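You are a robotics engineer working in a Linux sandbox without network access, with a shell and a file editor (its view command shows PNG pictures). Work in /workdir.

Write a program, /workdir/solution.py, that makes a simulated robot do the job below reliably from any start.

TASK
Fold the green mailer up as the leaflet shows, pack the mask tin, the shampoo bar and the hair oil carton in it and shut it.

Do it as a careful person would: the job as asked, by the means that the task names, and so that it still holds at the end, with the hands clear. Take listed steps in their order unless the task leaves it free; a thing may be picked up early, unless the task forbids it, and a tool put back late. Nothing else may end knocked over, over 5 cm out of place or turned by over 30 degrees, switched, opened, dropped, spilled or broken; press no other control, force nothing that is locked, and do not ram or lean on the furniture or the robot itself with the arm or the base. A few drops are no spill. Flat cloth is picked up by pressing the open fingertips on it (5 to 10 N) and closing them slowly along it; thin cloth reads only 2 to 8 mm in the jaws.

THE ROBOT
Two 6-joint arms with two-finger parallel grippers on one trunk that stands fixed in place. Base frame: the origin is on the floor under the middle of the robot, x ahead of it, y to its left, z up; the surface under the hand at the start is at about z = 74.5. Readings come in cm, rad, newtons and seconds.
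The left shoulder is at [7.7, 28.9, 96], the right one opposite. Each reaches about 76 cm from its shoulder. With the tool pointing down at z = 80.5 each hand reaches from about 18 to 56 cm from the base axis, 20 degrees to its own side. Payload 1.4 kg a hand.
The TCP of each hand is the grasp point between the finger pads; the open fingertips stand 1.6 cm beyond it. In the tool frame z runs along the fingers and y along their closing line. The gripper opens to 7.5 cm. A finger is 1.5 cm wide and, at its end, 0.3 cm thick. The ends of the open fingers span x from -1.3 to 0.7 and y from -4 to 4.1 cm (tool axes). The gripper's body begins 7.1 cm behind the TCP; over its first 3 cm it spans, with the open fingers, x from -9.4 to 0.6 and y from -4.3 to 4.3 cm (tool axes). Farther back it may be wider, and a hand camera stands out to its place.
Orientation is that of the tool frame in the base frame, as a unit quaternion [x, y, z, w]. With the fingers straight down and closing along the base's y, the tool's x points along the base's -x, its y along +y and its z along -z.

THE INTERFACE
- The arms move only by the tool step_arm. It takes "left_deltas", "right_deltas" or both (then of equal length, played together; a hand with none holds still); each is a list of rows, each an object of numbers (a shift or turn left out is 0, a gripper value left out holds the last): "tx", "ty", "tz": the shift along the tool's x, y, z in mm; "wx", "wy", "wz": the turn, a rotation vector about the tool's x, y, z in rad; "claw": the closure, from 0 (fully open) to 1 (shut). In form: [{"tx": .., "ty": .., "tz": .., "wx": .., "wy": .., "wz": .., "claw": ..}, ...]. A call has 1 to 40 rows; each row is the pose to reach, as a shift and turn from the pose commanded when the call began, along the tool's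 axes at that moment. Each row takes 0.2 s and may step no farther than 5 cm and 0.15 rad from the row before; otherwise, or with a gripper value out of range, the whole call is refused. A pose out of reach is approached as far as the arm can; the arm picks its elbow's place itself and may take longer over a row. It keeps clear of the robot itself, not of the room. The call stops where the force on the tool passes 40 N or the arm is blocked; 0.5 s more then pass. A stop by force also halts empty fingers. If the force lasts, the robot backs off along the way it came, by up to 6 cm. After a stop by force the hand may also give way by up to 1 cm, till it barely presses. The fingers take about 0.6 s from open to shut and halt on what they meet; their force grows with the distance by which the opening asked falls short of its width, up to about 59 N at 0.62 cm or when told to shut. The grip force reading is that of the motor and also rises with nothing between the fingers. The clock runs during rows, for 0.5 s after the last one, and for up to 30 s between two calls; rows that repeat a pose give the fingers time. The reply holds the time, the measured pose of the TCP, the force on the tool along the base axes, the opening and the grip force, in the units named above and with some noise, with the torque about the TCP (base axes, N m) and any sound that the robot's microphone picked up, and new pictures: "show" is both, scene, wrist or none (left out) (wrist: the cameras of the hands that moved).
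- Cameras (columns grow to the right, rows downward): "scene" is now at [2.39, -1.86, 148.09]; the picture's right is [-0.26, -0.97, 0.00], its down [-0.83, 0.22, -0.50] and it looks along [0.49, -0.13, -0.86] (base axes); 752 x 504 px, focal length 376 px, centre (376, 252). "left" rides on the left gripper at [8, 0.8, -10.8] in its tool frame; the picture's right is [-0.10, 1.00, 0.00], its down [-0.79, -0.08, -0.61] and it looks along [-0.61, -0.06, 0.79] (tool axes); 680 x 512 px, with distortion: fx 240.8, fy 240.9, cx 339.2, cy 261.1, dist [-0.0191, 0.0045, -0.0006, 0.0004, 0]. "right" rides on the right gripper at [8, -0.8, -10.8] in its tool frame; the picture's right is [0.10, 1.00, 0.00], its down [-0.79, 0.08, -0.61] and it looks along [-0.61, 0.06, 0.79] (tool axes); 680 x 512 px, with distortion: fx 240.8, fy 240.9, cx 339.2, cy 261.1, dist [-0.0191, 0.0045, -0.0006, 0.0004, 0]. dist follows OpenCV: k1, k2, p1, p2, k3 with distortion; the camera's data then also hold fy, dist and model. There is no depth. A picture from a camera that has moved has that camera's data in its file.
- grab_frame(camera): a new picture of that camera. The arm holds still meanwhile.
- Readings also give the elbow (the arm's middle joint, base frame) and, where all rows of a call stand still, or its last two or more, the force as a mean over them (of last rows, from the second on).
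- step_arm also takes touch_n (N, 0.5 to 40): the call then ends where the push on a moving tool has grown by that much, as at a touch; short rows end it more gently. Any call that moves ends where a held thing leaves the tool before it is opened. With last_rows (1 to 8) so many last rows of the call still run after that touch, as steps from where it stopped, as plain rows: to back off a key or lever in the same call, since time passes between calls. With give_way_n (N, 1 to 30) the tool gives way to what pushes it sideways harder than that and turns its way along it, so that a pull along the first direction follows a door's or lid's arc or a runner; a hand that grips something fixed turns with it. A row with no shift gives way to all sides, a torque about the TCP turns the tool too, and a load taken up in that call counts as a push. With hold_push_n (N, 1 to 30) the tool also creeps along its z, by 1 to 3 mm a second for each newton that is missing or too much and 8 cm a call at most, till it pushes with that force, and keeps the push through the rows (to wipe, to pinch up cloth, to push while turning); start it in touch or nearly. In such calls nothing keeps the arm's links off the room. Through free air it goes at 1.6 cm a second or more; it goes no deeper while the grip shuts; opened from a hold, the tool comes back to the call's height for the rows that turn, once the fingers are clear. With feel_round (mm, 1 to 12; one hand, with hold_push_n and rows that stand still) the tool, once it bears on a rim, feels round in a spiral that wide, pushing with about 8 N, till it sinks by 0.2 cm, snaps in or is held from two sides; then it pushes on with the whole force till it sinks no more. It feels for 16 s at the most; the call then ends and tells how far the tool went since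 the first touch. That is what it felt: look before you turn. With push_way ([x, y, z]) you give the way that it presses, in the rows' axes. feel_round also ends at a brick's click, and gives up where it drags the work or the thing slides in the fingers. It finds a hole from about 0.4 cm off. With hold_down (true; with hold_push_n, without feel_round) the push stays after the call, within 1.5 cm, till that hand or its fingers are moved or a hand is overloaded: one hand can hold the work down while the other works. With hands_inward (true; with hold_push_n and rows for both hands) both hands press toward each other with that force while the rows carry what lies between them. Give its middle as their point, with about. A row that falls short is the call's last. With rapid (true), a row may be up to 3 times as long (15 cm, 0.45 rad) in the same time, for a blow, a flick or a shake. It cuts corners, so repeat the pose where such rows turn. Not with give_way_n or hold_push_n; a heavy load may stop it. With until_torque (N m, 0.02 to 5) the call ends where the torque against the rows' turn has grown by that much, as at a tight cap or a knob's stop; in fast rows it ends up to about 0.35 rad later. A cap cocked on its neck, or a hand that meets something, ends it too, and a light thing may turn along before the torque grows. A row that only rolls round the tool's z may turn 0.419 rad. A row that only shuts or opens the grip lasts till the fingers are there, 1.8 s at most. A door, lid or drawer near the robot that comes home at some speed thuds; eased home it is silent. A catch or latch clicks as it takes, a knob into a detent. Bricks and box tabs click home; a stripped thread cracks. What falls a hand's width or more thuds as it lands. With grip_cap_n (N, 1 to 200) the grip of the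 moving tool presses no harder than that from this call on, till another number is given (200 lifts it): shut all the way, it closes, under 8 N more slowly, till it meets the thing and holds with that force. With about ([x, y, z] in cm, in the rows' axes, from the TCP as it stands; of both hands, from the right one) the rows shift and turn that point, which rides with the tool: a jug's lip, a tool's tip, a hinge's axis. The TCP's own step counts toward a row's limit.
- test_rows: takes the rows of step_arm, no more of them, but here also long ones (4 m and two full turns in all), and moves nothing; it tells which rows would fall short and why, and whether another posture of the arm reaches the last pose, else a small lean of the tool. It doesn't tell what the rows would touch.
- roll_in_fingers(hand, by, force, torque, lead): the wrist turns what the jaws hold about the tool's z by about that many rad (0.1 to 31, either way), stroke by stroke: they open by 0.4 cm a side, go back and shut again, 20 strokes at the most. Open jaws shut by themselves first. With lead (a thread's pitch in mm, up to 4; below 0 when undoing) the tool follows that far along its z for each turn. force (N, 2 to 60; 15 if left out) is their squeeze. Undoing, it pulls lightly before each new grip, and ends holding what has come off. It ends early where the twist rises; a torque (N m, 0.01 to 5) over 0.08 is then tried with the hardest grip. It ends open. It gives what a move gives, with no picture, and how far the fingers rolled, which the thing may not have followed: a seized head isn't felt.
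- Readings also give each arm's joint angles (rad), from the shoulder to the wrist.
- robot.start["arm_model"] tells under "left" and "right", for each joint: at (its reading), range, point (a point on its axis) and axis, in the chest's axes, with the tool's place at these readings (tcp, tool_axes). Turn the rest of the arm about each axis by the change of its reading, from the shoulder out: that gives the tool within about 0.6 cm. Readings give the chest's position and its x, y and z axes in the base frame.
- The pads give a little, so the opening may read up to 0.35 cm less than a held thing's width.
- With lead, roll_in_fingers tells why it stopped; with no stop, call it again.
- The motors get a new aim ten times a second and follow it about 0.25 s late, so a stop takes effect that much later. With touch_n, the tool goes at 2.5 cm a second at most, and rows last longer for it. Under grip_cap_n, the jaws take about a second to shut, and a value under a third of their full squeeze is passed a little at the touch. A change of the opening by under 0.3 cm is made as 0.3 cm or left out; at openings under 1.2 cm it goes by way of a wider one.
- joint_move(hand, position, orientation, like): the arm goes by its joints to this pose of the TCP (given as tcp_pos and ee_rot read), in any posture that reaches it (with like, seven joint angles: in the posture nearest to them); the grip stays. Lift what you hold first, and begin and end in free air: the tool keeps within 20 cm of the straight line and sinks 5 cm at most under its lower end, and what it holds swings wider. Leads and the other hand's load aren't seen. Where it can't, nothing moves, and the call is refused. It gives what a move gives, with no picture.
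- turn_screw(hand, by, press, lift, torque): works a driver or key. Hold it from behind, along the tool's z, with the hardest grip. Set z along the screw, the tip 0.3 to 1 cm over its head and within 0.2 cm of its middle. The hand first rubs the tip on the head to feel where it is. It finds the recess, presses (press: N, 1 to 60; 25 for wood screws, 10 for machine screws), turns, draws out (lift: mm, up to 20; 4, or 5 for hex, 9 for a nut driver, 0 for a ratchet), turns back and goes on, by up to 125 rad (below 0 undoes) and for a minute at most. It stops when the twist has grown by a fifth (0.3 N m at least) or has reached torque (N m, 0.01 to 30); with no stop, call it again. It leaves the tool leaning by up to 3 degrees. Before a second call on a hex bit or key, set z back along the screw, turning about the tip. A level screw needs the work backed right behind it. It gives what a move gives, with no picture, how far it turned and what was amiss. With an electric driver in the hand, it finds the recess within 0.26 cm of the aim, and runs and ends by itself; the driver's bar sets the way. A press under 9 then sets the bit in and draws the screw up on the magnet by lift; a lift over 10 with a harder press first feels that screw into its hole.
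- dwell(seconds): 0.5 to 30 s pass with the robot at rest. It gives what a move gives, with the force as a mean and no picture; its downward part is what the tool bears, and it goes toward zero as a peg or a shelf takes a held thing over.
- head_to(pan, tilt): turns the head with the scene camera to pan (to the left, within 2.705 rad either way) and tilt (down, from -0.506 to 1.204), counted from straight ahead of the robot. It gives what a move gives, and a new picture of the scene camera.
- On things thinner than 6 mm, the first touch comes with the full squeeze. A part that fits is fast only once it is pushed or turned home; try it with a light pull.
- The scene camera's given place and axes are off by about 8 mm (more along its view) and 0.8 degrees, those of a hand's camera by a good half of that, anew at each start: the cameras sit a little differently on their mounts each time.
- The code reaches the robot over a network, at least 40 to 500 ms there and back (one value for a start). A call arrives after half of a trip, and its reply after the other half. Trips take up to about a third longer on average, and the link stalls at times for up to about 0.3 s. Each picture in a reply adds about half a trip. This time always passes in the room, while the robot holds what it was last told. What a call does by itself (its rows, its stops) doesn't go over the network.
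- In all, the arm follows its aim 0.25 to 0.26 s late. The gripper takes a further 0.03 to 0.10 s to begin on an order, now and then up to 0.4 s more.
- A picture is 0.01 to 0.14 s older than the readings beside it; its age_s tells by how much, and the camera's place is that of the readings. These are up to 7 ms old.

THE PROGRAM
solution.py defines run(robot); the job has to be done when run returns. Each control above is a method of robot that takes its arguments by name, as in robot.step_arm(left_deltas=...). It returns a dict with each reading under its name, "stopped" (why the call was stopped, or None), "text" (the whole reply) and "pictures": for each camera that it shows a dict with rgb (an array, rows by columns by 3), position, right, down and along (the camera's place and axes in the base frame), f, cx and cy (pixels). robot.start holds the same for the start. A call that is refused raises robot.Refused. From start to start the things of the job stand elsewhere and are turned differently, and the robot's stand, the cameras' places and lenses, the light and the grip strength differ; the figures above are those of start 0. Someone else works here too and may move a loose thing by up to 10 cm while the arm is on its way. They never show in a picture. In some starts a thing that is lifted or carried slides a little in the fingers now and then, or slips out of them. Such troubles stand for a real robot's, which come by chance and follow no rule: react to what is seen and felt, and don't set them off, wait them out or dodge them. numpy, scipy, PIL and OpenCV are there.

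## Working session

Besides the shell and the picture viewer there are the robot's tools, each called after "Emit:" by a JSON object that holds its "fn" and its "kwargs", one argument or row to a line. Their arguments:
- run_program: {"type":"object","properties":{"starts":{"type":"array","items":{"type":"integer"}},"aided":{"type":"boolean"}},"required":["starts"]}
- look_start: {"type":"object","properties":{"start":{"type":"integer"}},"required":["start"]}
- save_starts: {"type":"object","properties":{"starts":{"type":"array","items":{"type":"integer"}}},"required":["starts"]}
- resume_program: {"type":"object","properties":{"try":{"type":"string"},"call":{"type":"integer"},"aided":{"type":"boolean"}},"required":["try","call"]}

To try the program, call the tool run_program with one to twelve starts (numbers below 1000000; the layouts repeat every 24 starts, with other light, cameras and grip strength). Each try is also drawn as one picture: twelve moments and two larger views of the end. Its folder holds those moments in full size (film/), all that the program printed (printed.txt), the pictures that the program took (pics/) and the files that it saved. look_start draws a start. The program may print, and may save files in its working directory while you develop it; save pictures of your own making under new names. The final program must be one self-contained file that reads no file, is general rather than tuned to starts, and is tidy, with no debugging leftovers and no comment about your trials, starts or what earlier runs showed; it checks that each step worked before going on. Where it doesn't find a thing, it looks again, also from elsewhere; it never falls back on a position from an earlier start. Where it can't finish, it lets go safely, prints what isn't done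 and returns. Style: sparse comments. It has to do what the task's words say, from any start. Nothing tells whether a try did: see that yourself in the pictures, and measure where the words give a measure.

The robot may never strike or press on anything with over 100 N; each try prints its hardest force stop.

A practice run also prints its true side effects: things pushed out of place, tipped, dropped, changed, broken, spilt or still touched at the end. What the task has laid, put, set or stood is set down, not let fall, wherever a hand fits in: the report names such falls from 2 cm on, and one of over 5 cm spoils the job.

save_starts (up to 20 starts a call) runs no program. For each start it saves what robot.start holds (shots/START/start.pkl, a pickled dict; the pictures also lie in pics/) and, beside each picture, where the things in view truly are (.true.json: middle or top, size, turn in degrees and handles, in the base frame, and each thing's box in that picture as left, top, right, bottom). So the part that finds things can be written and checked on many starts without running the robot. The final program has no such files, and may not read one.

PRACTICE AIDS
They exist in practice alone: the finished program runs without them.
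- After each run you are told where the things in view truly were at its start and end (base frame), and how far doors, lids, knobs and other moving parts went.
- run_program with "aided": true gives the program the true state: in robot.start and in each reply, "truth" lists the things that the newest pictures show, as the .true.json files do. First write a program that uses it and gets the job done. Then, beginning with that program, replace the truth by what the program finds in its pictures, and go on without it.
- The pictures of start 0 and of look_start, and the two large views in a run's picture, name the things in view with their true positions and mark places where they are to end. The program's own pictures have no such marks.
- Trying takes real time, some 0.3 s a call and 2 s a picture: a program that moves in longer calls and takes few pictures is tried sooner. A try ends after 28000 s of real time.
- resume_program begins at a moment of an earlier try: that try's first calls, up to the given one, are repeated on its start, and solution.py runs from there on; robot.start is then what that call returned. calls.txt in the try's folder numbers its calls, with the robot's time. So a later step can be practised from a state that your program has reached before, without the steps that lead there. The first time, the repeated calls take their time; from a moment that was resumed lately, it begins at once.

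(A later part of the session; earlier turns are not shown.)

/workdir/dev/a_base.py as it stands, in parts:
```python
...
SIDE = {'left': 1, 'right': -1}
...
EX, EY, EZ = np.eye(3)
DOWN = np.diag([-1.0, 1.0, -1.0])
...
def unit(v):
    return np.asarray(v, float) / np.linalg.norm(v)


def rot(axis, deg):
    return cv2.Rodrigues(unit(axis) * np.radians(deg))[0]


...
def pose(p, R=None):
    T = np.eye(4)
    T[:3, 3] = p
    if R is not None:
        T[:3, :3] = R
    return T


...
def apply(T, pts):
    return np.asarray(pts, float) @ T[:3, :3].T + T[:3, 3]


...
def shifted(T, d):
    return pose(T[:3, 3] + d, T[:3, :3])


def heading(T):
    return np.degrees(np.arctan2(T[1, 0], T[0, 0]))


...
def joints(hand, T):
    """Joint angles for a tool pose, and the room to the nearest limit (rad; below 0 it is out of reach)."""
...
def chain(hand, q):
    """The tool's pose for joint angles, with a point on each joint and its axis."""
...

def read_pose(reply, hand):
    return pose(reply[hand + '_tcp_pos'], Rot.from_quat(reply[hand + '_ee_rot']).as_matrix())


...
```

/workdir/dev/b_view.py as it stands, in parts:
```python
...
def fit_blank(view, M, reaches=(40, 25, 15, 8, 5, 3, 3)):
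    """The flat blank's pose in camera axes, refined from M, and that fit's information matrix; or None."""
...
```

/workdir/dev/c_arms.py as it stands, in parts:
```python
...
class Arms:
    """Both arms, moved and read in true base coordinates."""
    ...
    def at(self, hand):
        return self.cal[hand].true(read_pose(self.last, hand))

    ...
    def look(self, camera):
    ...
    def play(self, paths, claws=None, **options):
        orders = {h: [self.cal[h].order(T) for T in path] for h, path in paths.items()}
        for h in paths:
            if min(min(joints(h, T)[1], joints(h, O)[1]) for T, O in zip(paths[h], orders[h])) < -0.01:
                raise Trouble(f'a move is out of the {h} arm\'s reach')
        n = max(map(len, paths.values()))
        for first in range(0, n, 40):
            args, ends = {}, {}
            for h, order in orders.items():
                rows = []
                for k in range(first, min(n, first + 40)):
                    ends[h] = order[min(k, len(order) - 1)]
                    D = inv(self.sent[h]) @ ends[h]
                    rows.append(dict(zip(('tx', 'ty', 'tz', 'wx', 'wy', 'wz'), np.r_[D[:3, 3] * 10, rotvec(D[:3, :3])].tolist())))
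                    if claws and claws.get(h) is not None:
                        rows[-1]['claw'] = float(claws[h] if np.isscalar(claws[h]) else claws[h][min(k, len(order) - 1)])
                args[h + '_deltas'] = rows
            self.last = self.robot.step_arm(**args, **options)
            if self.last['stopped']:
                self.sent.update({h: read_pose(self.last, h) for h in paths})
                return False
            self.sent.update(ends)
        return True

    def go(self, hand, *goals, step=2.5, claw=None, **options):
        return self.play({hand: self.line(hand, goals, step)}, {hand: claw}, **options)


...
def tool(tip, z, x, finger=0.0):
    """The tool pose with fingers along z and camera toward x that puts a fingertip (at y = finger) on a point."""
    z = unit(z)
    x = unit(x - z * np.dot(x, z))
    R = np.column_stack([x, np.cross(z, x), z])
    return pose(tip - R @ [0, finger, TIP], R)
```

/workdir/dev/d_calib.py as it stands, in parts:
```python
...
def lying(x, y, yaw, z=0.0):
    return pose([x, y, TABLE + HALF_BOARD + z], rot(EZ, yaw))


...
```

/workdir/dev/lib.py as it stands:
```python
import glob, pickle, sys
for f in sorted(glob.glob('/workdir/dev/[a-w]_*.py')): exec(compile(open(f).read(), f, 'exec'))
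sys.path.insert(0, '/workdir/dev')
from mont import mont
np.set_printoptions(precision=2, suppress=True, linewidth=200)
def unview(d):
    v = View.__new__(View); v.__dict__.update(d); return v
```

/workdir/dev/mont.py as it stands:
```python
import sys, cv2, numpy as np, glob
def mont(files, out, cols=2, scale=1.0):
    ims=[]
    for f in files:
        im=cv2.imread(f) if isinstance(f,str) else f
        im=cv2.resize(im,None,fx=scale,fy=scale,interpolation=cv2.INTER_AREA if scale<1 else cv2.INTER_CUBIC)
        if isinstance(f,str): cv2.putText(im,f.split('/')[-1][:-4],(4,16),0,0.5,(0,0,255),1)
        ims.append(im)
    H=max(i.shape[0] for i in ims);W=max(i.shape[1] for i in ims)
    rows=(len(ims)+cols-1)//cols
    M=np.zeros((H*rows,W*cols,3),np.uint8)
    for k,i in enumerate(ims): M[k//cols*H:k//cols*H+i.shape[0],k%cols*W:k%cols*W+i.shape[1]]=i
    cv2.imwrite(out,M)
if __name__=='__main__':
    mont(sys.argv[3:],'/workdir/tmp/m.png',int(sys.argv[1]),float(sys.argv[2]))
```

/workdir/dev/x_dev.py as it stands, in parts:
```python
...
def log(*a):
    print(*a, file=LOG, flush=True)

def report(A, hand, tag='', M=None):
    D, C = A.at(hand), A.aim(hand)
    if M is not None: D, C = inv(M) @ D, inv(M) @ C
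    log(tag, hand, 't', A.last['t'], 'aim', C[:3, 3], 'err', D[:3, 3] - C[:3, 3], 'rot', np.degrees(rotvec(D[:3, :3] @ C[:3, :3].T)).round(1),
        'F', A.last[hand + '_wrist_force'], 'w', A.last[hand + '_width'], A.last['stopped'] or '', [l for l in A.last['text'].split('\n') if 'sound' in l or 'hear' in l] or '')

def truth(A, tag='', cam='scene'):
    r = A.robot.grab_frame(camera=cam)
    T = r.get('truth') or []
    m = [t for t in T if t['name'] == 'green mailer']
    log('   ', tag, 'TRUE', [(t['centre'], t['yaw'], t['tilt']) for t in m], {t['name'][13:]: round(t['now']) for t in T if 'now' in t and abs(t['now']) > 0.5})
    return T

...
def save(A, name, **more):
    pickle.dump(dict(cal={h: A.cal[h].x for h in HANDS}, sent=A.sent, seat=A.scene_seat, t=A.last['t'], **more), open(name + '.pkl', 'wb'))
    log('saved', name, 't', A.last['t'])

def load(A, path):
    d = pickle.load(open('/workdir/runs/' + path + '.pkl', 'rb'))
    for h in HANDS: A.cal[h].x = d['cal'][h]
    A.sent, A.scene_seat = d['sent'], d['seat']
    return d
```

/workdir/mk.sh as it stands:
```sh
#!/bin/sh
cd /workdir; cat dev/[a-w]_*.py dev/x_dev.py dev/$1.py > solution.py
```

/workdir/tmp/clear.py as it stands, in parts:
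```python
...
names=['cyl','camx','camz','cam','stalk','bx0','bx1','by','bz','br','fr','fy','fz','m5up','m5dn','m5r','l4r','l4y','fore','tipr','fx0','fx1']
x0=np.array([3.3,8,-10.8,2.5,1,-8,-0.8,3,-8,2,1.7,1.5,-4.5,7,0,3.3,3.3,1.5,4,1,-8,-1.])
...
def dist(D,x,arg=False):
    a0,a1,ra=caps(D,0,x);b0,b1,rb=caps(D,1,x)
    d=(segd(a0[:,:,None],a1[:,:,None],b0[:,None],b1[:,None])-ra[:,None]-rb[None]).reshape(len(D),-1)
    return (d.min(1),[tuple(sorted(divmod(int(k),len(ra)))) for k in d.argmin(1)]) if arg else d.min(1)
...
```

```bash
cd /workdir; cat >> tmp/clear.py <<'E'
print('----')
d,k=dist(hit,x0,True)
for key,n in Counter(k).most_common(14): print(key,n,np.percentile([a for a,b in zip(d,k) if b==key],[0,50,100]))
for drop in ([],['cam','stalk']):
    x1=x0.copy()
    for n in drop: x1[names.index(n)]=-9
    f=lambda x: np.r_[dist(hit,x)-.5,np.minimum(0,dist(free,x)-.5),(x-x1)*.1]
    x=least_squares(f,x1,loss='soft_l1',f_scale=.4).x
    print(dict(zip(names,x.round(1).tolist())))
    d,k=dist(hit,x,True); print(np.percentile(d-.5,[0,5,25,50,75,95,100]))
    for key,n in Counter(k).most_common(10): print(key,n,np.percentile([a-.5 for a,b in zip(d,k) if b==key],[0,50,100]))
E
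python3 tmp/clear.py | sed -n '/----/,$p'
```

```text
----
(3, 3) 44 [-1.11 -0.07  1.51]
(3, 6) 28 [-1.35 -0.44  0.62]
(3, 4) 17 [-0.44  0.48  1.18]
(6, 12) 12 [-3.67 -2.24  0.09]
(9, 9) 9 [-2.96 -1.63  0.15]
(0, 3) 9 [-0.74 -0.36  0.71]
(0, 12) 8 [-3.36 -1.36  0.01]
(3, 9) 8 [-0.52 -0.21  0.46]
(0, 1) 7 [-3.12 -1.74  0.26]
(1, 3) 6 [-2.37 -0.53  0.24]
(9, 11) 5 [-3.63 -2.53 -2.05]
(6, 9) 5 [-2.95 -2.54 -1.63]
(6, 8) 5 [-3.99 -2.14  0.12]
(6, 11) 5 [-3.06 -2.15  0.84]
{'cyl': 2.8, 'camx': 12.3, 'camz': -11.3, 'cam': -0.6, 'stalk': -1.0, 'bx0': -12.1, 'bx1': -0.8, 'by': 7.6, 'bz': -8.4, 'br': -2.9, 'fr': -2.7, 'fy': 6.0, 'fz': -3.3, 'm5up': 6.9, 'm5dn': -1.6, 'm5r': 3.1, 'l4r': 4.6, 'l4y': 0.2, 'fore': 1.5, 'tipr': -0.6, 'fx0': -15.7, 'fx1': 8.7}
[-1.24 -0.82 -0.36  0.05  0.4   1.23  2.13]
(3, 3) 103 [-1.24 -0.    1.42]
(3, 4) 35 [-0.82  0.04  0.69]
(3, 6) 22 [-0.61 -0.    1.53]
(3, 9) 13 [-0.7  -0.1   1.58]
(3, 12) 9 [-0.56  0.01  0.9 ]
(3, 11) 9 [-0.6   0.23  1.39]
(0, 9) 7 [-0.19  0.    0.79]
(0, 3) 7 [-0.14  0.34  1.34]
(4, 5) 6 [-1.08  0.04  1.65]
(1, 3) 5 [-0.46  0.33  1.43]
{'cyl': 3.3, 'camx': 8.0, 'camz': -10.8, 'cam': -9.0, 'stalk': -9.0, 'bx0': -17.8, 'bx1': 11.5, 'by': 11.6, 'bz': -11.5, 'br': -3.3, 'fr': -3.0, 'fy': 8.6, 'fz': -3.2, 'm5up': 6.3, 'm5dn': -2.8, 'm5r': 3.3, 'l4r': 3.9, 'l4y': 1.5, 'fore': 0.9, 'tipr': -1.0, 'fx0': -15.7, 'fx1': -1.3}
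[-1.03 -0.74 -0.26  0.06  0.38  1.43  3.01]
(3, 3) 65 [-1.03 -0.02  1.49]
(3, 4) 30 [-0.81  0.02  0.61]
(0, 11) 16 [-0.43  0.04  0.56]
(0, 3) 16 [-0.58  0.05  2.69]
(0, 6) 14 [-0.38  0.16  2.76]
(0, 8) 12 [-0.41  0.    0.65]
(4, 6) 12 [-0.94  0.15  1.66]
(3, 6) 9 [-0.36 -0.06  1.11]
(3, 8) 8 [-0.33  0.16  0.26]
(3, 11) 8 [-0.37 -0.08  0.25]
```

```bash
cd /workdir
python3 - <<'E'
s=open('dev/a_base.py').read()
s=s.replace('''def read_pose(''','''def capsules(hand, T, width):
    _, p, axes = chain(hand, joints(hand, T)[0])
    up, w, camera = axes[4] * SIDE[hand], width / 2, [8, 0.8 * SIDE[hand], -10.8]
    in_tool = [([-4.4, 0, -10], [-4.4, 0, -17], 3.3), (camera, camera, 2.2), (camera, [-2, 0, -12.3], 0.8),
               ([-8, -3, -8], [-8, 3, -8], 1.6), ([-0.8, -3, -8], [-0.8, 3, -8], 1.6)]
    for s in (1, -1):
        in_tool += [([-8, 3 * s, -8], [-0.8, 3 * s, -8], 1.6), ([-8, s * (w + 1.4), -5.8], [-0.8, s * (w + 1.4), -5], 1.5),
                    ([0, s * w, 1.2], [-0.5, s * (w + 1.2), -4], 0.7), ([-0.3, s * w, 1], [-5, s * (w + 1.2), -4], 0.7)]
    parts = [(*apply(T, [a, b]), r) for a, b, r in in_tool]
    parts += [(p[4], p[4] + 7 * up, 3.8), (p[3] - 1.5 * axes[3], p[3] + 1.5 * axes[3], 4), (p[2], p[3], 4)]
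    return [np.array(column) for column in zip(*parts)]


def arm_gap(one, two):
    """The least distance between two sets of capsules."""
    a, u, b, v = one[0][:, None], (one[1] - one[0])[:, None], two[0][None], (two[1] - two[0])[None]
    uu, vv, uv = (u * u).sum(-1) + 1e-9, (v * v).sum(-1) + 1e-9, (u * v).sum(-1)
    ur, vr = (u * (a - b)).sum(-1), (v * (a - b)).sum(-1)
    s = np.clip((uv * vr - ur * vv) / (uu * vv - uv * uv + 1e-9), 0, 1)
    t = np.clip((uv * s + vr) / vv, 0, 1)
    s = np.clip((uv * t - ur) / uu, 0, 1)
    return (np.linalg.norm(a - b + u * s[..., None] - v * t[..., None], axis=-1) - one[2][:, None] - two[2][None]).min()


def read_pose(''')
open('dev/a_base.py','w').write(s)
s=open('dev/c_arms.py').read()
s=s.replace("""            if self.last['stopped']:
""","""            if self.last['stopped'] or 'out of reach' in self.last['text']:
                log('STOP', self.last['stopped'], [l for l in self.last['text'].split('\\n') if 'reach' in l])
""")
open('dev/c_arms.py','w').write(s)
E
cat > dev/e1.py <<'E'

def lean(az, tilt):
    return rot(EZ, az) @ np.array([np.sin(np.radians(tilt)), 0, -np.cos(np.radians(tilt))])

def run(robot):
    A = Arms(robot)
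    M = load(A, '007_start13/cal')['M']
    H = lambda z: M @ tool(np.array([-1, 3.5, z]), lean(200, 40), -EZ)
    A.go('right', H(12), H(1), claw=0.5)
    A.go('right', H(-3), step=0.5); report(A, 'right', 'hold', M)
    def P(r, th, tilt, fin, dz=0):
        p = np.array([-3, -5.65 - r * np.cos(np.radians(th)), r * np.sin(np.radians(th)) + dz])
        z = unit(lean(90, tilt) + 0.2 * EX)
        T = tool(p, z, -EX, fin)
        if T[2, 1] > 0: T = tool(p, z, -EX, -fin)
        T = M @ T
        g = arm_gap(capsules('left', T, 2 * fin), capsules('right', A.at('right'), 3.8))
        if g < 1.5: log('gap', g, r, th)
        return T
    A.go('left', P(7.5, 0, 25, 1.5, 10), P(7.5, 0, 25, 1.5, 1), claw=0.6)
    A.go('left', P(7.5, 0, 25, 1.5, -.5), P(4.3, 0, 25, 1.5, -.5), step=0.3); report(A, 'left', 'push', M)
    for th in (15, 30, 45, 60):
        r = 6.3
        T = shifted(P(r, th, 25, 1.5, 0.4), M[:3, :3] @ (2.0 * np.array([0, np.cos(np.radians(th)), -np.sin(np.radians(th))])))
        A.go('left', T, step=0.25); truth(A, f'up {th}', 'left')
    A.go('left', P(9, 60, 25, 1.5)); truth(A, 'off', 'left')
    A.go('left', P(9, 30, 45, 0, 2), P(9, 0, 45, 0, 0.7), claw=1)
    A.go('left', P(5, 0, 45, 0, 0.7), step=.5); truth(A, 'under', 'left')
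    for top in (75, 90, 110, 130, 150):
        A.go('left', *[P(5, th, 45, 0) for th in np.arange(20, top + 1, 5)], step=1); truth(A, f'at {top}', 'left'); report(A, 'left', 'at', M)
        A.go('left', *[P(5, th, 45, 0) for th in np.arange(top, 19, -10)], step=1); truth(A, 'off', 'left')
        A.last = robot.dwell(seconds=10); truth(A, '10 s', 'left')
    A.last = robot.dwell(seconds=30); truth(A, '30 s', 'left')
    A.last = robot.dwell(seconds=30); truth(A, '30 s', 'left')
E
sed -i "s/log('   ', tag, 'TRUE', \[(t\['centre'\], t\['yaw'\], t\['tilt'\]) for t in m\]/log('   ', tag, *[(*t['centre'], t['yaw'], t['tilt']) for t in m]/" dev/x_dev.py; ./mk.sh e1
```

```text
(no output)
```

Emit:
{"fn": "resume_program", "kwargs": {
  "try": "007_start13",
  "call": 41,
  "aided": true
}}

```text
start 13: the program ran to its end; ended at 249 s after 51 calls; force stops 1, the hardest at 40 N; side effects: mailer is still touched; picture: runs/012_start13/film.png
truly, at the start (base frame, cm): green mailer middle [38.9, -7.1, 74.6], turned -90.0 degrees; mask tin middle [38.2, -43.1, 75.7], turned 57.0 degrees; green mailer inside top [39.3, -7.1, 74.8], turned -90.0 degrees; shampoo bar middle [55.9, 18.4, 75.5], turned -15.0 degrees; hair oil carton middle [60.5, 10.7, 75.6], turned 95.0 degrees; green mailer right front ear middle [30.2, -19.0, 74.6], turned to -0.0 degrees (shut 90.0, open 0.0); green mailer right outer wall middle [38.8, -20.1, 74.6], turned to -0.0 degrees (shut 90.0, open 0.0); green mailer front wall middle [30.1, -7.0, 74.6], turned to 0.0 degrees (shut 90.0, open 0.0); green mailer right wall top middle [38.8, -23.6, 74.6], turned to 0.0 degrees (shut 90.0, open 0.0); green mailer right inner wall middle [38.7, -27.0, 74.6], turned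 to 0.0 degrees (shut 90.0, open 0.0); green mailer right back ear middle [47.5, -19.2, 74.6], turned to 0.0 degrees (shut 90.0, open 0.0); green mailer back wall middle [47.7, -7.2, 74.6], turned to -0.0 degrees (shut 90.0, open 0.0); green mailer left front ear middle [30.4, 5.0, 74.6], turned to -0.0 degrees (shut 90.0, open 0.0); green mailer left outer wall middle [39.0, 5.9, 74.6], turned to -0.0 degrees (shut 90.0, open 0.0); green mailer right lid wing middle [56.3, -18.3, 74.6], turned to 0.0 degrees (shut 90.0, open 0.0); green mailer left wall top middle [39.1, 9.4, 74.6], turned to 0.0 degrees (shut 90.0, open 0.0)
truly, at the end (base frame, cm): green mailer middle [39.8, -6.8, 74.6], turned -91.0 degrees; green mailer inside top [40.2, -6.8, 74.8], turned -91.0 degrees; shampoo bar middle [55.9, 18.4, 75.5], turned -15.0 degrees; hair oil carton middle [60.5, 10.7, 75.6], turned 95.0 degrees; green mailer front wall middle [31.0, -6.6, 74.6], turned to -0.0 degrees (shut 90.0, open 0.0); green mailer back wall middle [48.6, -7.0, 74.6], turned to 0.0 degrees (shut 90.0, open 0.0); green mailer left front ear middle [31.4, 5.4, 74.6], turned to -0.0 degrees (shut 90.0, open 0.0); green mailer left back ear middle [48.7, 5.0, 74.7], turned to 0.0 degrees (shut 90.0, open 0.0); green mailer left outer wall middle [40.1, 6.2, 74.6], turned to 0.0 degrees (shut 90.0, open 0.0); green mailer right back ear middle [48.1, -19.0, 74.7], turned to 0.0 degrees (shut 90.0, open 0.0); green mailer right outer wall middle [39.4, -19.8, 74.6], turned to 0.0 degrees (shut 90.0, open 0.0); green mailer lid middle [57.2, -7.3, 74.6], turned to -0.0 degrees (shut 90.0, open 0.0); green mailer right front ear middle [30.8, -18.6, 74.7], turned to -0.0 degrees (shut 90.0, open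 0.0); green mailer left wall top middle [40.2, 9.7, 74.7], turned to -0.0 degrees (shut 90.0, open 0.0); green mailer right wall top middle [39.3, -23.3, 74.7], turned to -0.0 degrees (shut 90.0, open 0.0); green mailer left lid wing middle [57.5, 3.8, 74.7], turned to 0.0 degrees (shut 90.0, open 0.0)
truly, parts that move: green mailer right front ear turns from 90 (shut) to 0 (open) degrees: -0 at the start, -0 to -0 on the way, -0 at the end; green mailer right outer wall turns from 90 (shut) to 0 (open) degrees: -0 at the start, -0 to -0 on the way, 0 at the end; green mailer front wall turns from 90 (shut) to 0 (open) degrees: 0 at the start, 0 to 0 on the way, -0 at the end; green mailer right wall top turns from 90 (shut) to 0 (open) degrees: 0 at the start, 0 to 0 on the way, -0 at the end; green mailer right inner wall turns from 90 (shut) to 0 (open) degrees: 0 at the start, 0 to 0 on the way, 0 at the end; green mailer right back ear turns from 90 (shut) to 0 (open) degrees: 0 at the start, 0 to 0 on the way, 0 at the end; green mailer back wall turns from 90 (shut) to 0 (open) degrees: -0 at the start, -0 to -0 on the way, 0 at the end; green mailer left front ear turns from 90 (shut) to 0 (open) degrees: -0 at the start, -0 to -0 on the way, -0 at the end
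```

```bash
cd /workdir; ./lg
```

```text
hold right t 80.6 aim [ 0.01  3.84 -1.74] err [-0.41  0.22  3.32] rot [-1.1  2.5 -0.9] F [-7.2, -5.0, 13.1] w 3.77  
STOP stopped in row 16 (left hand): the force on the tool passed its limit at 40 N (the readings are from after the stop); the commanded pose is now the measured one []
push left t 89.6 aim [ -3.04 -11.02   2.59] err [0. 0. 0.] rot [0. 0. 0.] F [0.4, 0.2, 1.2] w 2.99 stopped in row 16 (left hand): the force on the tool passed its limit at 40 N (the readings are from after the stop); the commanded pose is now the measured one 
    up 15 (39.8, -6.8, 74.6, -91.0, 0) {}
    up 30 (39.8, -6.8, 74.6, -91.0, 0) {}
    up 45 (39.8, -6.8, 74.6, -91.0, 0) {}
    up 60 (39.8, -6.8, 74.6, -91.0, 0) {}
    off (39.8, -6.8, 74.6, -91.0, 0) {}
STOP None ["left hand out of reach, approached as far as the arm can: row 3 (row 3: the arm would meet the robot's body; short by 0.7 cm and 0.035 rad)"]
STOP None ["left hand out of reach, approached as far as the arm can: row 1 (row 1: the arm would meet the robot's body; short by 0.4 cm and 0.0 rad)"]
    under (39.8, -6.8, 74.6, -91.0, 0) {}
STOP None ["left hand out of reach, approached as far as the arm can: row 1 (row 1: the arm would meet the robot's body; short by 0.9 cm and 0.0 rad)"]
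    at 75 (39.8, -6.8, 74.6, -91.0, 0) {}
at left t 104.3 aim [ -3.38 -13.62   8.1 ] err [0. 0. 0.] rot [0. 0. 0.] F [0.1, 0.7, 0.2] w 0.0  
STOP None ["left hand out of reach, approached as far as the arm can: row 11 (row 11: the arm would meet the robot's body; short by 1.0 cm and 0.0 rad)"]
    off (39.8, -6.8, 74.6, -91.0, 0) {}
    10 s (39.8, -6.8, 74.6, -91.0, 0) {}
STOP None ["left hand out of reach, approached as far as the arm can: row 1 (row 1: the arm would meet the robot's body; short by 0.7 cm and 0.0 rad)"]
    at 90 (39.8, -6.8, 74.6, -91.0, 0) {}
at left t 120.2 aim [ -3.38 -10.71   4.02] err [0. 0. 0.] rot [0. 0. 0.] F [0.7, -0.1, 0.8] w 0.0  
STOP None ["left hand out of reach, approached as far as the arm can: row 11 (row 11: the arm would meet the robot's body; short by 0.6 cm and 0.0 rad)"]
    off (39.8, -6.8, 74.6, -91.0, 0) {}
    10 s (39.8, -6.8, 74.6, -91.0, 0) {}
STOP None ["left hand out of reach, approached as far as the arm can: row 1 (row 1: the arm would meet the robot's body; short by 0.7 cm and 0.0 rad)"]
    at 110 (39.8, -6.8, 74.6, -91.0, 0) {}
at left t 136.1 aim [ -3.38 -10.77   4.11] err [0. 0. 0.] rot [0. 0. 0.] F [0.2, 0.9, 1.3] w 0.0  
STOP None ["left hand out of reach, approached as far as the arm can: row 14 (row 14: the arm would meet the robot's body; short by 0.5 cm and 0.0 rad)"]
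    off (39.8, -6.8, 74.6, -91.0, 0) {}
    10 s (39.8, -6.8, 74.6, -91.0, 0) {}
STOP None ["left hand out of reach, approached as far as the arm can: row 1 (row 1: the arm would meet the robot's body; short by 0.7 cm and 0.0 rad)"]
    at 130 (39.8, -6.8, 74.6, -91.0, 0) {}
at left t 152.5 aim [ -3.28 -10.92   4.05] err [0. 0. 0.] rot [0. 0. 0.] F [-0.1, 1.0, 0.4] w 0.0  
STOP None ["left hand out of reach, approached as far as the arm can: row 18 (row 18: the arm would meet the robot's body; short by 0.4 cm and 0.0 rad)"]
    off (39.8, -6.8, 74.6, -91.0, 0) {}
    10 s (39.8, -6.8, 74.6, -91.0, 0) {}
STOP None ["left hand out of reach, approached as far as the arm can: row 1 (row 1: the arm would meet the robot's body; short by 0.8 cm and 0.0 rad)"]
    at 150 (39.8, -6.8, 74.6, -91.0, 0) {}
at left t 170.1 aim [ -3.27 -10.73   3.98] err [0. 0. 0.] rot [0. 0. 0.] F [0.2, -0.1, 0.9] w 0.0  
STOP None ["left hand out of reach, approached as far as the arm can: row 21 (row 21: the arm would meet the robot's body; short by 0.6 cm and 0.0 rad)"]
    off (39.8, -6.8, 74.6, -91.0, 0) {}
    10 s (39.8, -6.8, 74.6, -91.0, 0) {}
    30 s (39.8, -6.8, 74.6, -91.0, 0) {}
    30 s (39.8, -6.8, 74.6, -91.0, 0) {}
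```

```bash
cd /workdir; ls runs/012_start13/film runs/012_start13/pics | head -30 | tr '\n' ' '; python3 dev/mont.py 2 1 runs/012_start13/film/0[12]*.png $(ls runs/012_start13/pics/*left.png | sed -n 2,3p)
```

```text
runs/012_start13/film: 00_69s.png 01_78s.png 02_85s.png 03_98s.png 04_104s.png 05_119s.png 06_135s.png 07_151s.png 08_169s.png 09_218s.png 10_249s.png 11_249s.png  runs/012_start13/pics: 062_left.json 062_left.png 064_left.json 064_left.png 066_left.json 066_left.png 069_left.json 069_left.png 071_left.json 071_left.png 074_left.json 074_left.png 077_left.json 077_left.png 079_left.json 
```

View /workdir/tmp/m.png

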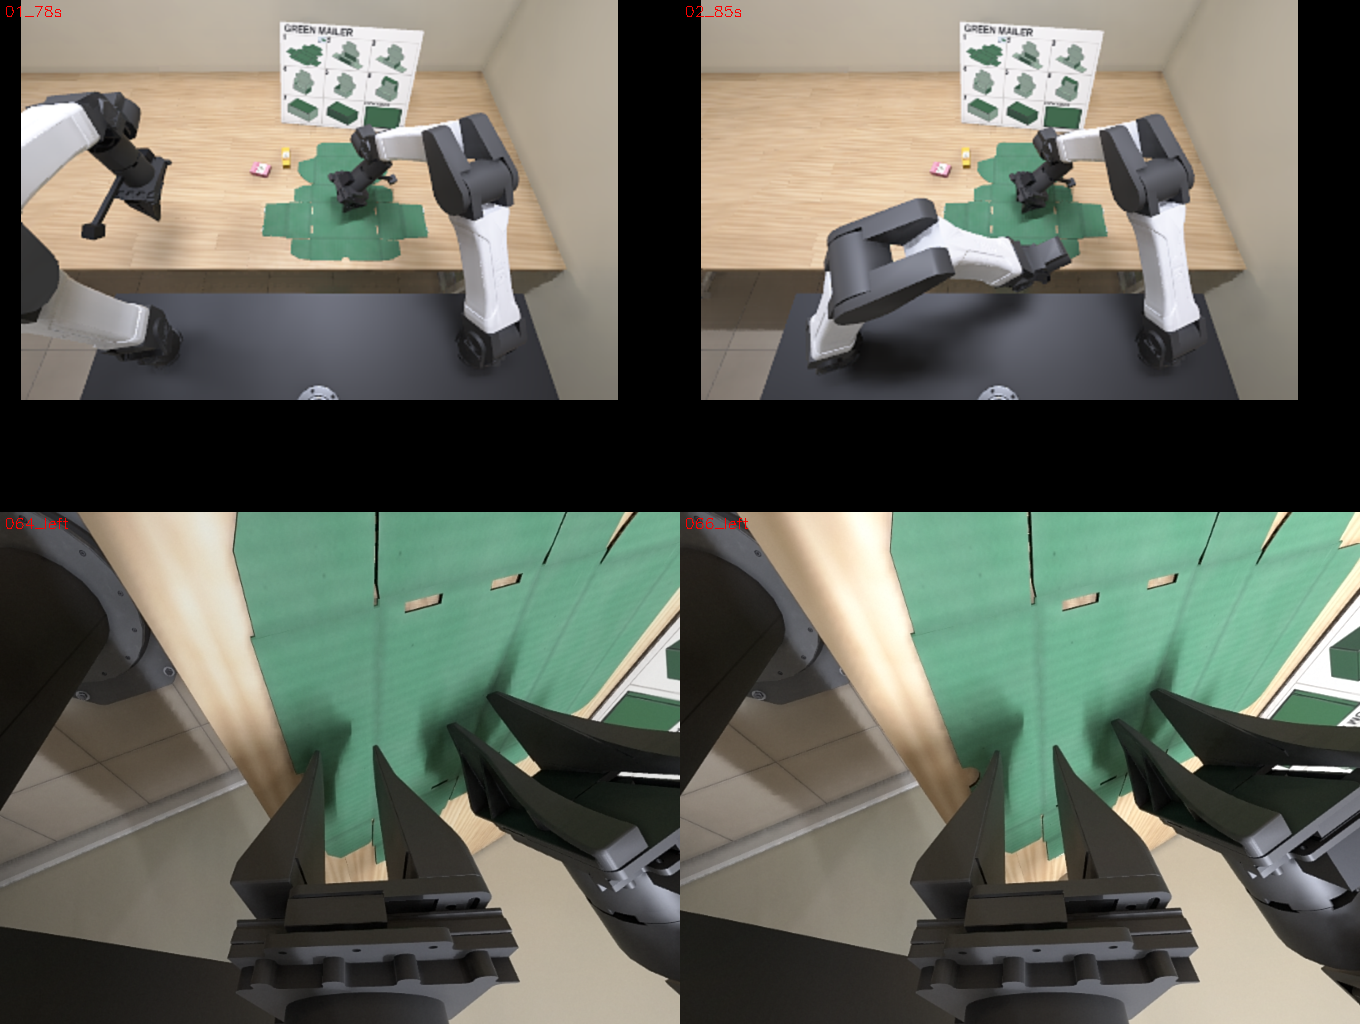

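```bash
cd /workdir
cat >> dev/x_dev.py <<'E'

def lean(az, tilt):
    return rot(EZ, az) @ np.array([np.sin(np.radians(tilt)), 0, -np.cos(np.radians(tilt))])

TRACE = []
_play = Arms.play
def _traced(self, *a, **k):
    r = _play(self, *a, **k)
    TRACE.append((dict(self.sent), {k: v for k, v in self.last.items() if k not in ('pictures', 'truth', 'text')}))
    pickle.dump(TRACE, open('trace.pkl', 'wb'))
    return r
Arms.play = _traced
E
cat > dev/e1.py <<'E'

def run(robot):
    A = Arms(robot)
    M = load(A, '007_start13/cal')['M']
    H = lambda M, z: M @ tool(np.array([0, 0, z]), -EZ, -EY)
    A.go('right', H(M, 12), H(M, 1), claw=0)
    A.go('right', H(M, -1.5), step=0.5); report(A, 'right', 'hold', M)
    for G in (lying(42, -2, -90), lying(42, -2, -60), lying(42, -2, -100), lying(43, -2, -90)):
        A.go('right', H(G, -1.5), step=0.7); report(A, 'right', 'drag', G); truth(A, 'dragged')
    A.go('right', H(G, 1), step=0.5); A.go('right', H(G, 10), pose([32, -30, 95], DOWN))
    v = A.look('scene'); M = v.T @ fit_blank(v, G, (15, 8, 5, 3, 3))[0]; log(M[:3, 3], heading(M)); M = lying(*M[:2, 3], heading(M)); truth(A, 'released')
    save(A, 'moved', M=M)
    H = lambda z: M @ tool(np.array([-1, 3.5, z]), lean(200, 40), -EZ)
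    A.go('right', H(12), H(1), claw=0.5)
    A.go('right', H(-3), step=0.5); report(A, 'right', 'hold', M)
    def P(r, th, tilt, fin, dz=0):
        p = np.array([-3, -5.65 - r * np.cos(np.radians(th)), r * np.sin(np.radians(th)) + dz])
        z = unit(lean(90, tilt) + 0.1 * EX)
        T = tool(p, z, -EX, fin)
        if T[2, 1] > 0: T = tool(p, z, -EX, -fin)
        return M @ T
    A.go('left', P(7.5, 0, 20, 1.5, 10), P(7.5, 0, 20, 1.5, 1), claw=0.6)
    A.go('left', P(7.5, 0, 20, 1.5, -.5), step=0.3)
    for r in (6.5, 6, 5.5, 5):
        A.go('left', P(r, 0, 20, 1.5, -.5), step=0.3); report(A, 'left', f'push {r}', M)
    for th in (8, 15, 30, 45, 60):
        T = shifted(P(6.3, th, 20, 1.5, 0.4), M[:3, :3] @ (1.3 * np.array([0, np.cos(np.radians(th)), -np.sin(np.radians(th))])))
        A.go('left', T, step=0.25); truth(A, f'up {th}', 'left'); report(A, 'left', '', M)
    A.go('left', P(9, 60, 20, 1.5)); T = truth(A, 'off', 'left')
    if [t for t in T if t['name'].endswith('front wall')][0]['now'] < 8: return
    A.go('left', P(9, 30, 35, 0, 2), P(8, 0, 35, 0, 0.5), claw=1)
    A.go('left', P(5.5, 0, 35, 0, 0.5), step=.5); truth(A, 'under', 'left')
    for top in (75, 90, 110, 130, 150):
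        A.go('left', *[P(5.3, th, 35, 0) for th in np.arange(20, top + 1, 5)], step=1); truth(A, f'at {top}', 'left')
        A.go('left', *[P(5.3, th, 35, 0) for th in np.arange(top, 19, -10)], step=1); truth(A, 'off', 'left')
        A.last = robot.dwell(seconds=10); truth(A, '10 s', 'left')
    A.last = robot.dwell(seconds=30); truth(A, '30 s', 'left')
    A.last = robot.dwell(seconds=30); truth(A, '30 s', 'left')
E
./mk.sh e1
```

```text
(no output)
```

Emit:
{"fn": "resume_program", "kwargs": {
  "try": "007_start13",
  "call": 41,
  "aided": true
}}

```text
start 13: the program ran to its end; ended at 127 s after 34 calls; force stops 0; side effects: mailer is still touched; mailer back is still touched; picture: runs/013_start13/film.png
truly, at the start (base frame, cm): green mailer middle [38.9, -7.1, 74.6], turned -90.0 degrees; mask tin middle [38.2, -43.1, 75.7], turned 57.0 degrees; green mailer inside top [39.3, -7.1, 74.8], turned -90.0 degrees; shampoo bar middle [55.9, 18.4, 75.5], turned -15.0 degrees; hair oil carton middle [60.5, 10.7, 75.6], turned 95.0 degrees; green mailer right front ear middle [30.2, -19.0, 74.6], turned to -0.0 degrees (shut 90.0, open 0.0); green mailer right outer wall middle [38.8, -20.1, 74.6], turned to -0.0 degrees (shut 90.0, open 0.0); green mailer front wall middle [30.1, -7.0, 74.6], turned to 0.0 degrees (shut 90.0, open 0.0); green mailer right wall top middle [38.8, -23.6, 74.6], turned to 0.0 degrees (shut 90.0, open 0.0); green mailer right inner wall middle [38.7, -27.0, 74.6], turned to 0.0 degrees (shut 90.0, open 0.0); green mailer right back ear middle [47.5, -19.2, 74.6], turned to 0.0 degrees (shut 90.0, open 0.0); green mailer back wall middle [47.7, -7.2, 74.6], turned to -0.0 degrees (shut 90.0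, open 0.0); green mailer left front ear middle [30.4, 5.0, 74.6], turned to -0.0 degrees (shut 90.0, open 0.0); green mailer left outer wall middle [39.0, 5.9, 74.6], turned to -0.0 degrees (shut 90.0, open 0.0); green mailer right lid wing middle [56.3, -18.3, 74.6], turned to 0.0 degrees (shut 90.0, open 0.0); green mailer left wall top middle [39.1, 9.4, 74.6], turned to 0.0 degrees (shut 90.0, open 0.0)
truly, at the end (base frame, cm): green mailer middle [41.3, -2.9, 74.6], turned -93.0 degrees; green mailer inside top [41.7, -2.9, 74.8], turned -93.0 degrees; shampoo bar middle [55.9, 18.4, 75.5], turned -15.0 degrees; hair oil carton middle [60.7, 11.3, 75.6], turned 88.0 degrees; green mailer back wall middle [50.1, -3.4, 74.6], turned to 0.0 degrees (shut 90.0, open 0.0); green mailer front wall middle [32.6, -2.4, 74.7], turned to -0.0 degrees (shut 90.0, open 0.0); green mailer left front ear middle [33.4, 9.6, 74.7], turned to 0.0 degrees (shut 90.0, open 0.0); green mailer right back ear middle [49.2, -15.4, 74.7], turned to 0.3 degrees (shut 90.0, open 0.0); green mailer left back ear middle [50.7, 8.6, 74.7], turned to 0.0 degrees (shut 90.0, open 0.0); green mailer right outer wall middle [40.5, -15.9, 74.7], turned to 0.0 degrees (shut 90.0, open 0.0); green mailer lid middle [58.7, -3.9, 74.6], turned to -0.0 degrees (shut 90.0, open 0.0); green mailer left outer wall middle [42.1, 10.1, 74.7], turned to 0.0 degrees (shut 90.0, open 0.0); green mailer right wall top middle [40.3, -19.3, 74.7], turned to -0.0 degrees (shut 90.0, open 0.0); green mailer left wall top middle [42.3, 13.6, 74.7], turned to -0.0 degrees (shut 90.0, open 0.0); green mailer right lid wing middle [58.1, -14.9, 74.7], turned to 0.2 degrees (shut 90.0, open 0.0); green mailer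 right front ear middle [31.9, -14.3, 74.7], turned to -0.0 degrees (shut 90.0, open 0.0)
truly, parts that move: green mailer right front ear turns from 90 (shut) to 0 (open) degrees: -0 at the start, -0 to -0 on the way, -0 at the end; green mailer right outer wall turns from 90 (shut) to 0 (open) degrees: -0 at the start, -0 to 0.1 on the way, 0 at the end; green mailer front wall turns from 90 (shut) to 0 (open) degrees: 0 at the start, 0 to 0.1 on the way, -0 at the end; green mailer right wall top turns from 90 (shut) to 0 (open) degrees: 0 at the start, 0 to 0 on the way, -0 at the end; green mailer right inner wall turns from 90 (shut) to 0 (open) degrees: 0 at the start, 0 to 0 on the way, 0 at the end; green mailer right back ear turns from 90 (shut) to 0 (open) degrees: 0 at the start, 0 to 0.3 on the way, 0.3 at the end; green mailer back wall turns from 90 (shut) to 0 (open) degrees: -0 at the start, -0 to -0 on the way, 0 at the end; green mailer left front ear turns from 90 (shut) to 0 (open) degrees: -0 at the start, -0 to -0 on the way, 0 at the end
```

```bash
cd /workdir; ./lg
```

```text
hold right t 79.0 aim [ 0.01 -0.02  0.15] err [-0.1   0.13  1.63] rot [0.2 0.  0.2] F [-1.9, -1.6, 8.5] w 7.48  
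drag right t 82.0 aim [ 0.01 -0.02  0.15] err [ 0.88 -0.81  1.76] rot [-2.4 -1.1  0.4] F [-5.6, -4.7, 5.9] w 7.48  
    dragged (40.8, -3.6, 74.6, -93.0, 0) {}
drag right t 84.1 aim [ 0.   -0.02  0.15] err [0.52 0.79 1.76] rot [ 1.6  0.1 -0.6] F [6.9, 3.7, 4.2] w 7.48  
    dragged (40.9, -3.5, 74.6, -93.0, 0) {}
drag right t 86.5 aim [ 0.02 -0.01  0.15] err [ 0.43 -0.94  1.78] rot [-2.3 -1.   1.6] F [0.0, -0.7, 5.7] w 7.48  
    dragged (40.9, -3.4, 74.6, -93.0, 0) {}
drag right t 88.0 aim [ 0.01 -0.02  0.15] err [-0.02 -1.04  1.72] rot [-2.3 -0.1  0.7] F [1.4, 0.7, 4.7] w 7.48  
    dragged (41.1, -3.2, 74.6, -93.0, 0) {}
[40.18 -3.79 74.69] -94.48584126187147
    released (41.1, -3.1, 74.6, -93.0, 0) {}
saved moved t 94.6
hold right t 102.9 aim [ 0.01  3.85 -1.74] err [-0.22  0.13  3.42] rot [-0.8  2.  -0.7] F [-2.9, -4.2, 12.2] w 3.77  
push 6.5 left t 110.6 aim [ -3.17 -11.3    1.55] err [ 0.08 -1.    0.84] rot [-1.   0.4 -0.4] F [-5.5, 2.3, 7.9] w 3.02  
push 6 left t 111.7 aim [ -3.17 -10.8    1.55] err [ 0.1  -1.43  0.8 ] rot [-1.9  0.5 -0.4] F [-5.6, 1.1, 8.4] w 3.02  
push 5.5 left t 112.9 aim [ -3.17 -10.3    1.55] err [ 0.06 -1.85  0.79] rot [-2.9  0.5 -0.6] F [-7.4, 0.9, 7.3] w 3.02  
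push 5 left t 114.0 aim [-3.17 -9.8   1.55] err [ 0.04 -2.29  0.76] rot [-4.   0.4 -0.8] F [-8.4, 1.8, 10.1] w 3.04  
    up 8 (41.3, -2.9, 74.6, -93.0, 0) {}
 left t 116.2 aim [-3.17 -9.76  3.15] err [-0.05 -0.38 -0.26] rot [-0.9 -0.2 -0.1] F [0.4, -1.4, -0.2] w 2.99  
    up 15 (41.3, -2.9, 74.6, -93.0, 0) {}
 left t 117.9 aim [-3.17 -9.63  3.75] err [ 0.07 -0.39 -0.58] rot [-1.1 -0.1 -0.1] F [-0.4, 0.5, -0.8] w 2.99  
    up 30 (41.3, -2.9, 74.6, -93.0, 0) {}
 left t 120.2 aim [-3.17 -9.13  4.95] err [ 0.05 -0.41 -0.51] rot [-0.8 -0.  -0.1] F [-1.9, 0.7, 0.5] w 2.99  
    up 45 (41.3, -2.9, 74.6, -93.0, 0) {}
 left t 122.6 aim [-3.17 -8.34  5.99] err [-0.02 -0.28 -0.42] rot [-0.6  0.1  0. ] F [0.1, -0.8, -1.0] w 2.99  
    up 60 (41.3, -2.9, 74.6, -93.0, 0) {}
 left t 124.9 aim [-3.17 -7.3   6.78] err [-0.13 -0.26 -0.35] rot [-0.3  0.4  0.2] F [-0.3, -1.0, -1.5] w 2.99  
    off (41.3, -2.9, 74.6, -93.0, 0) {}
```

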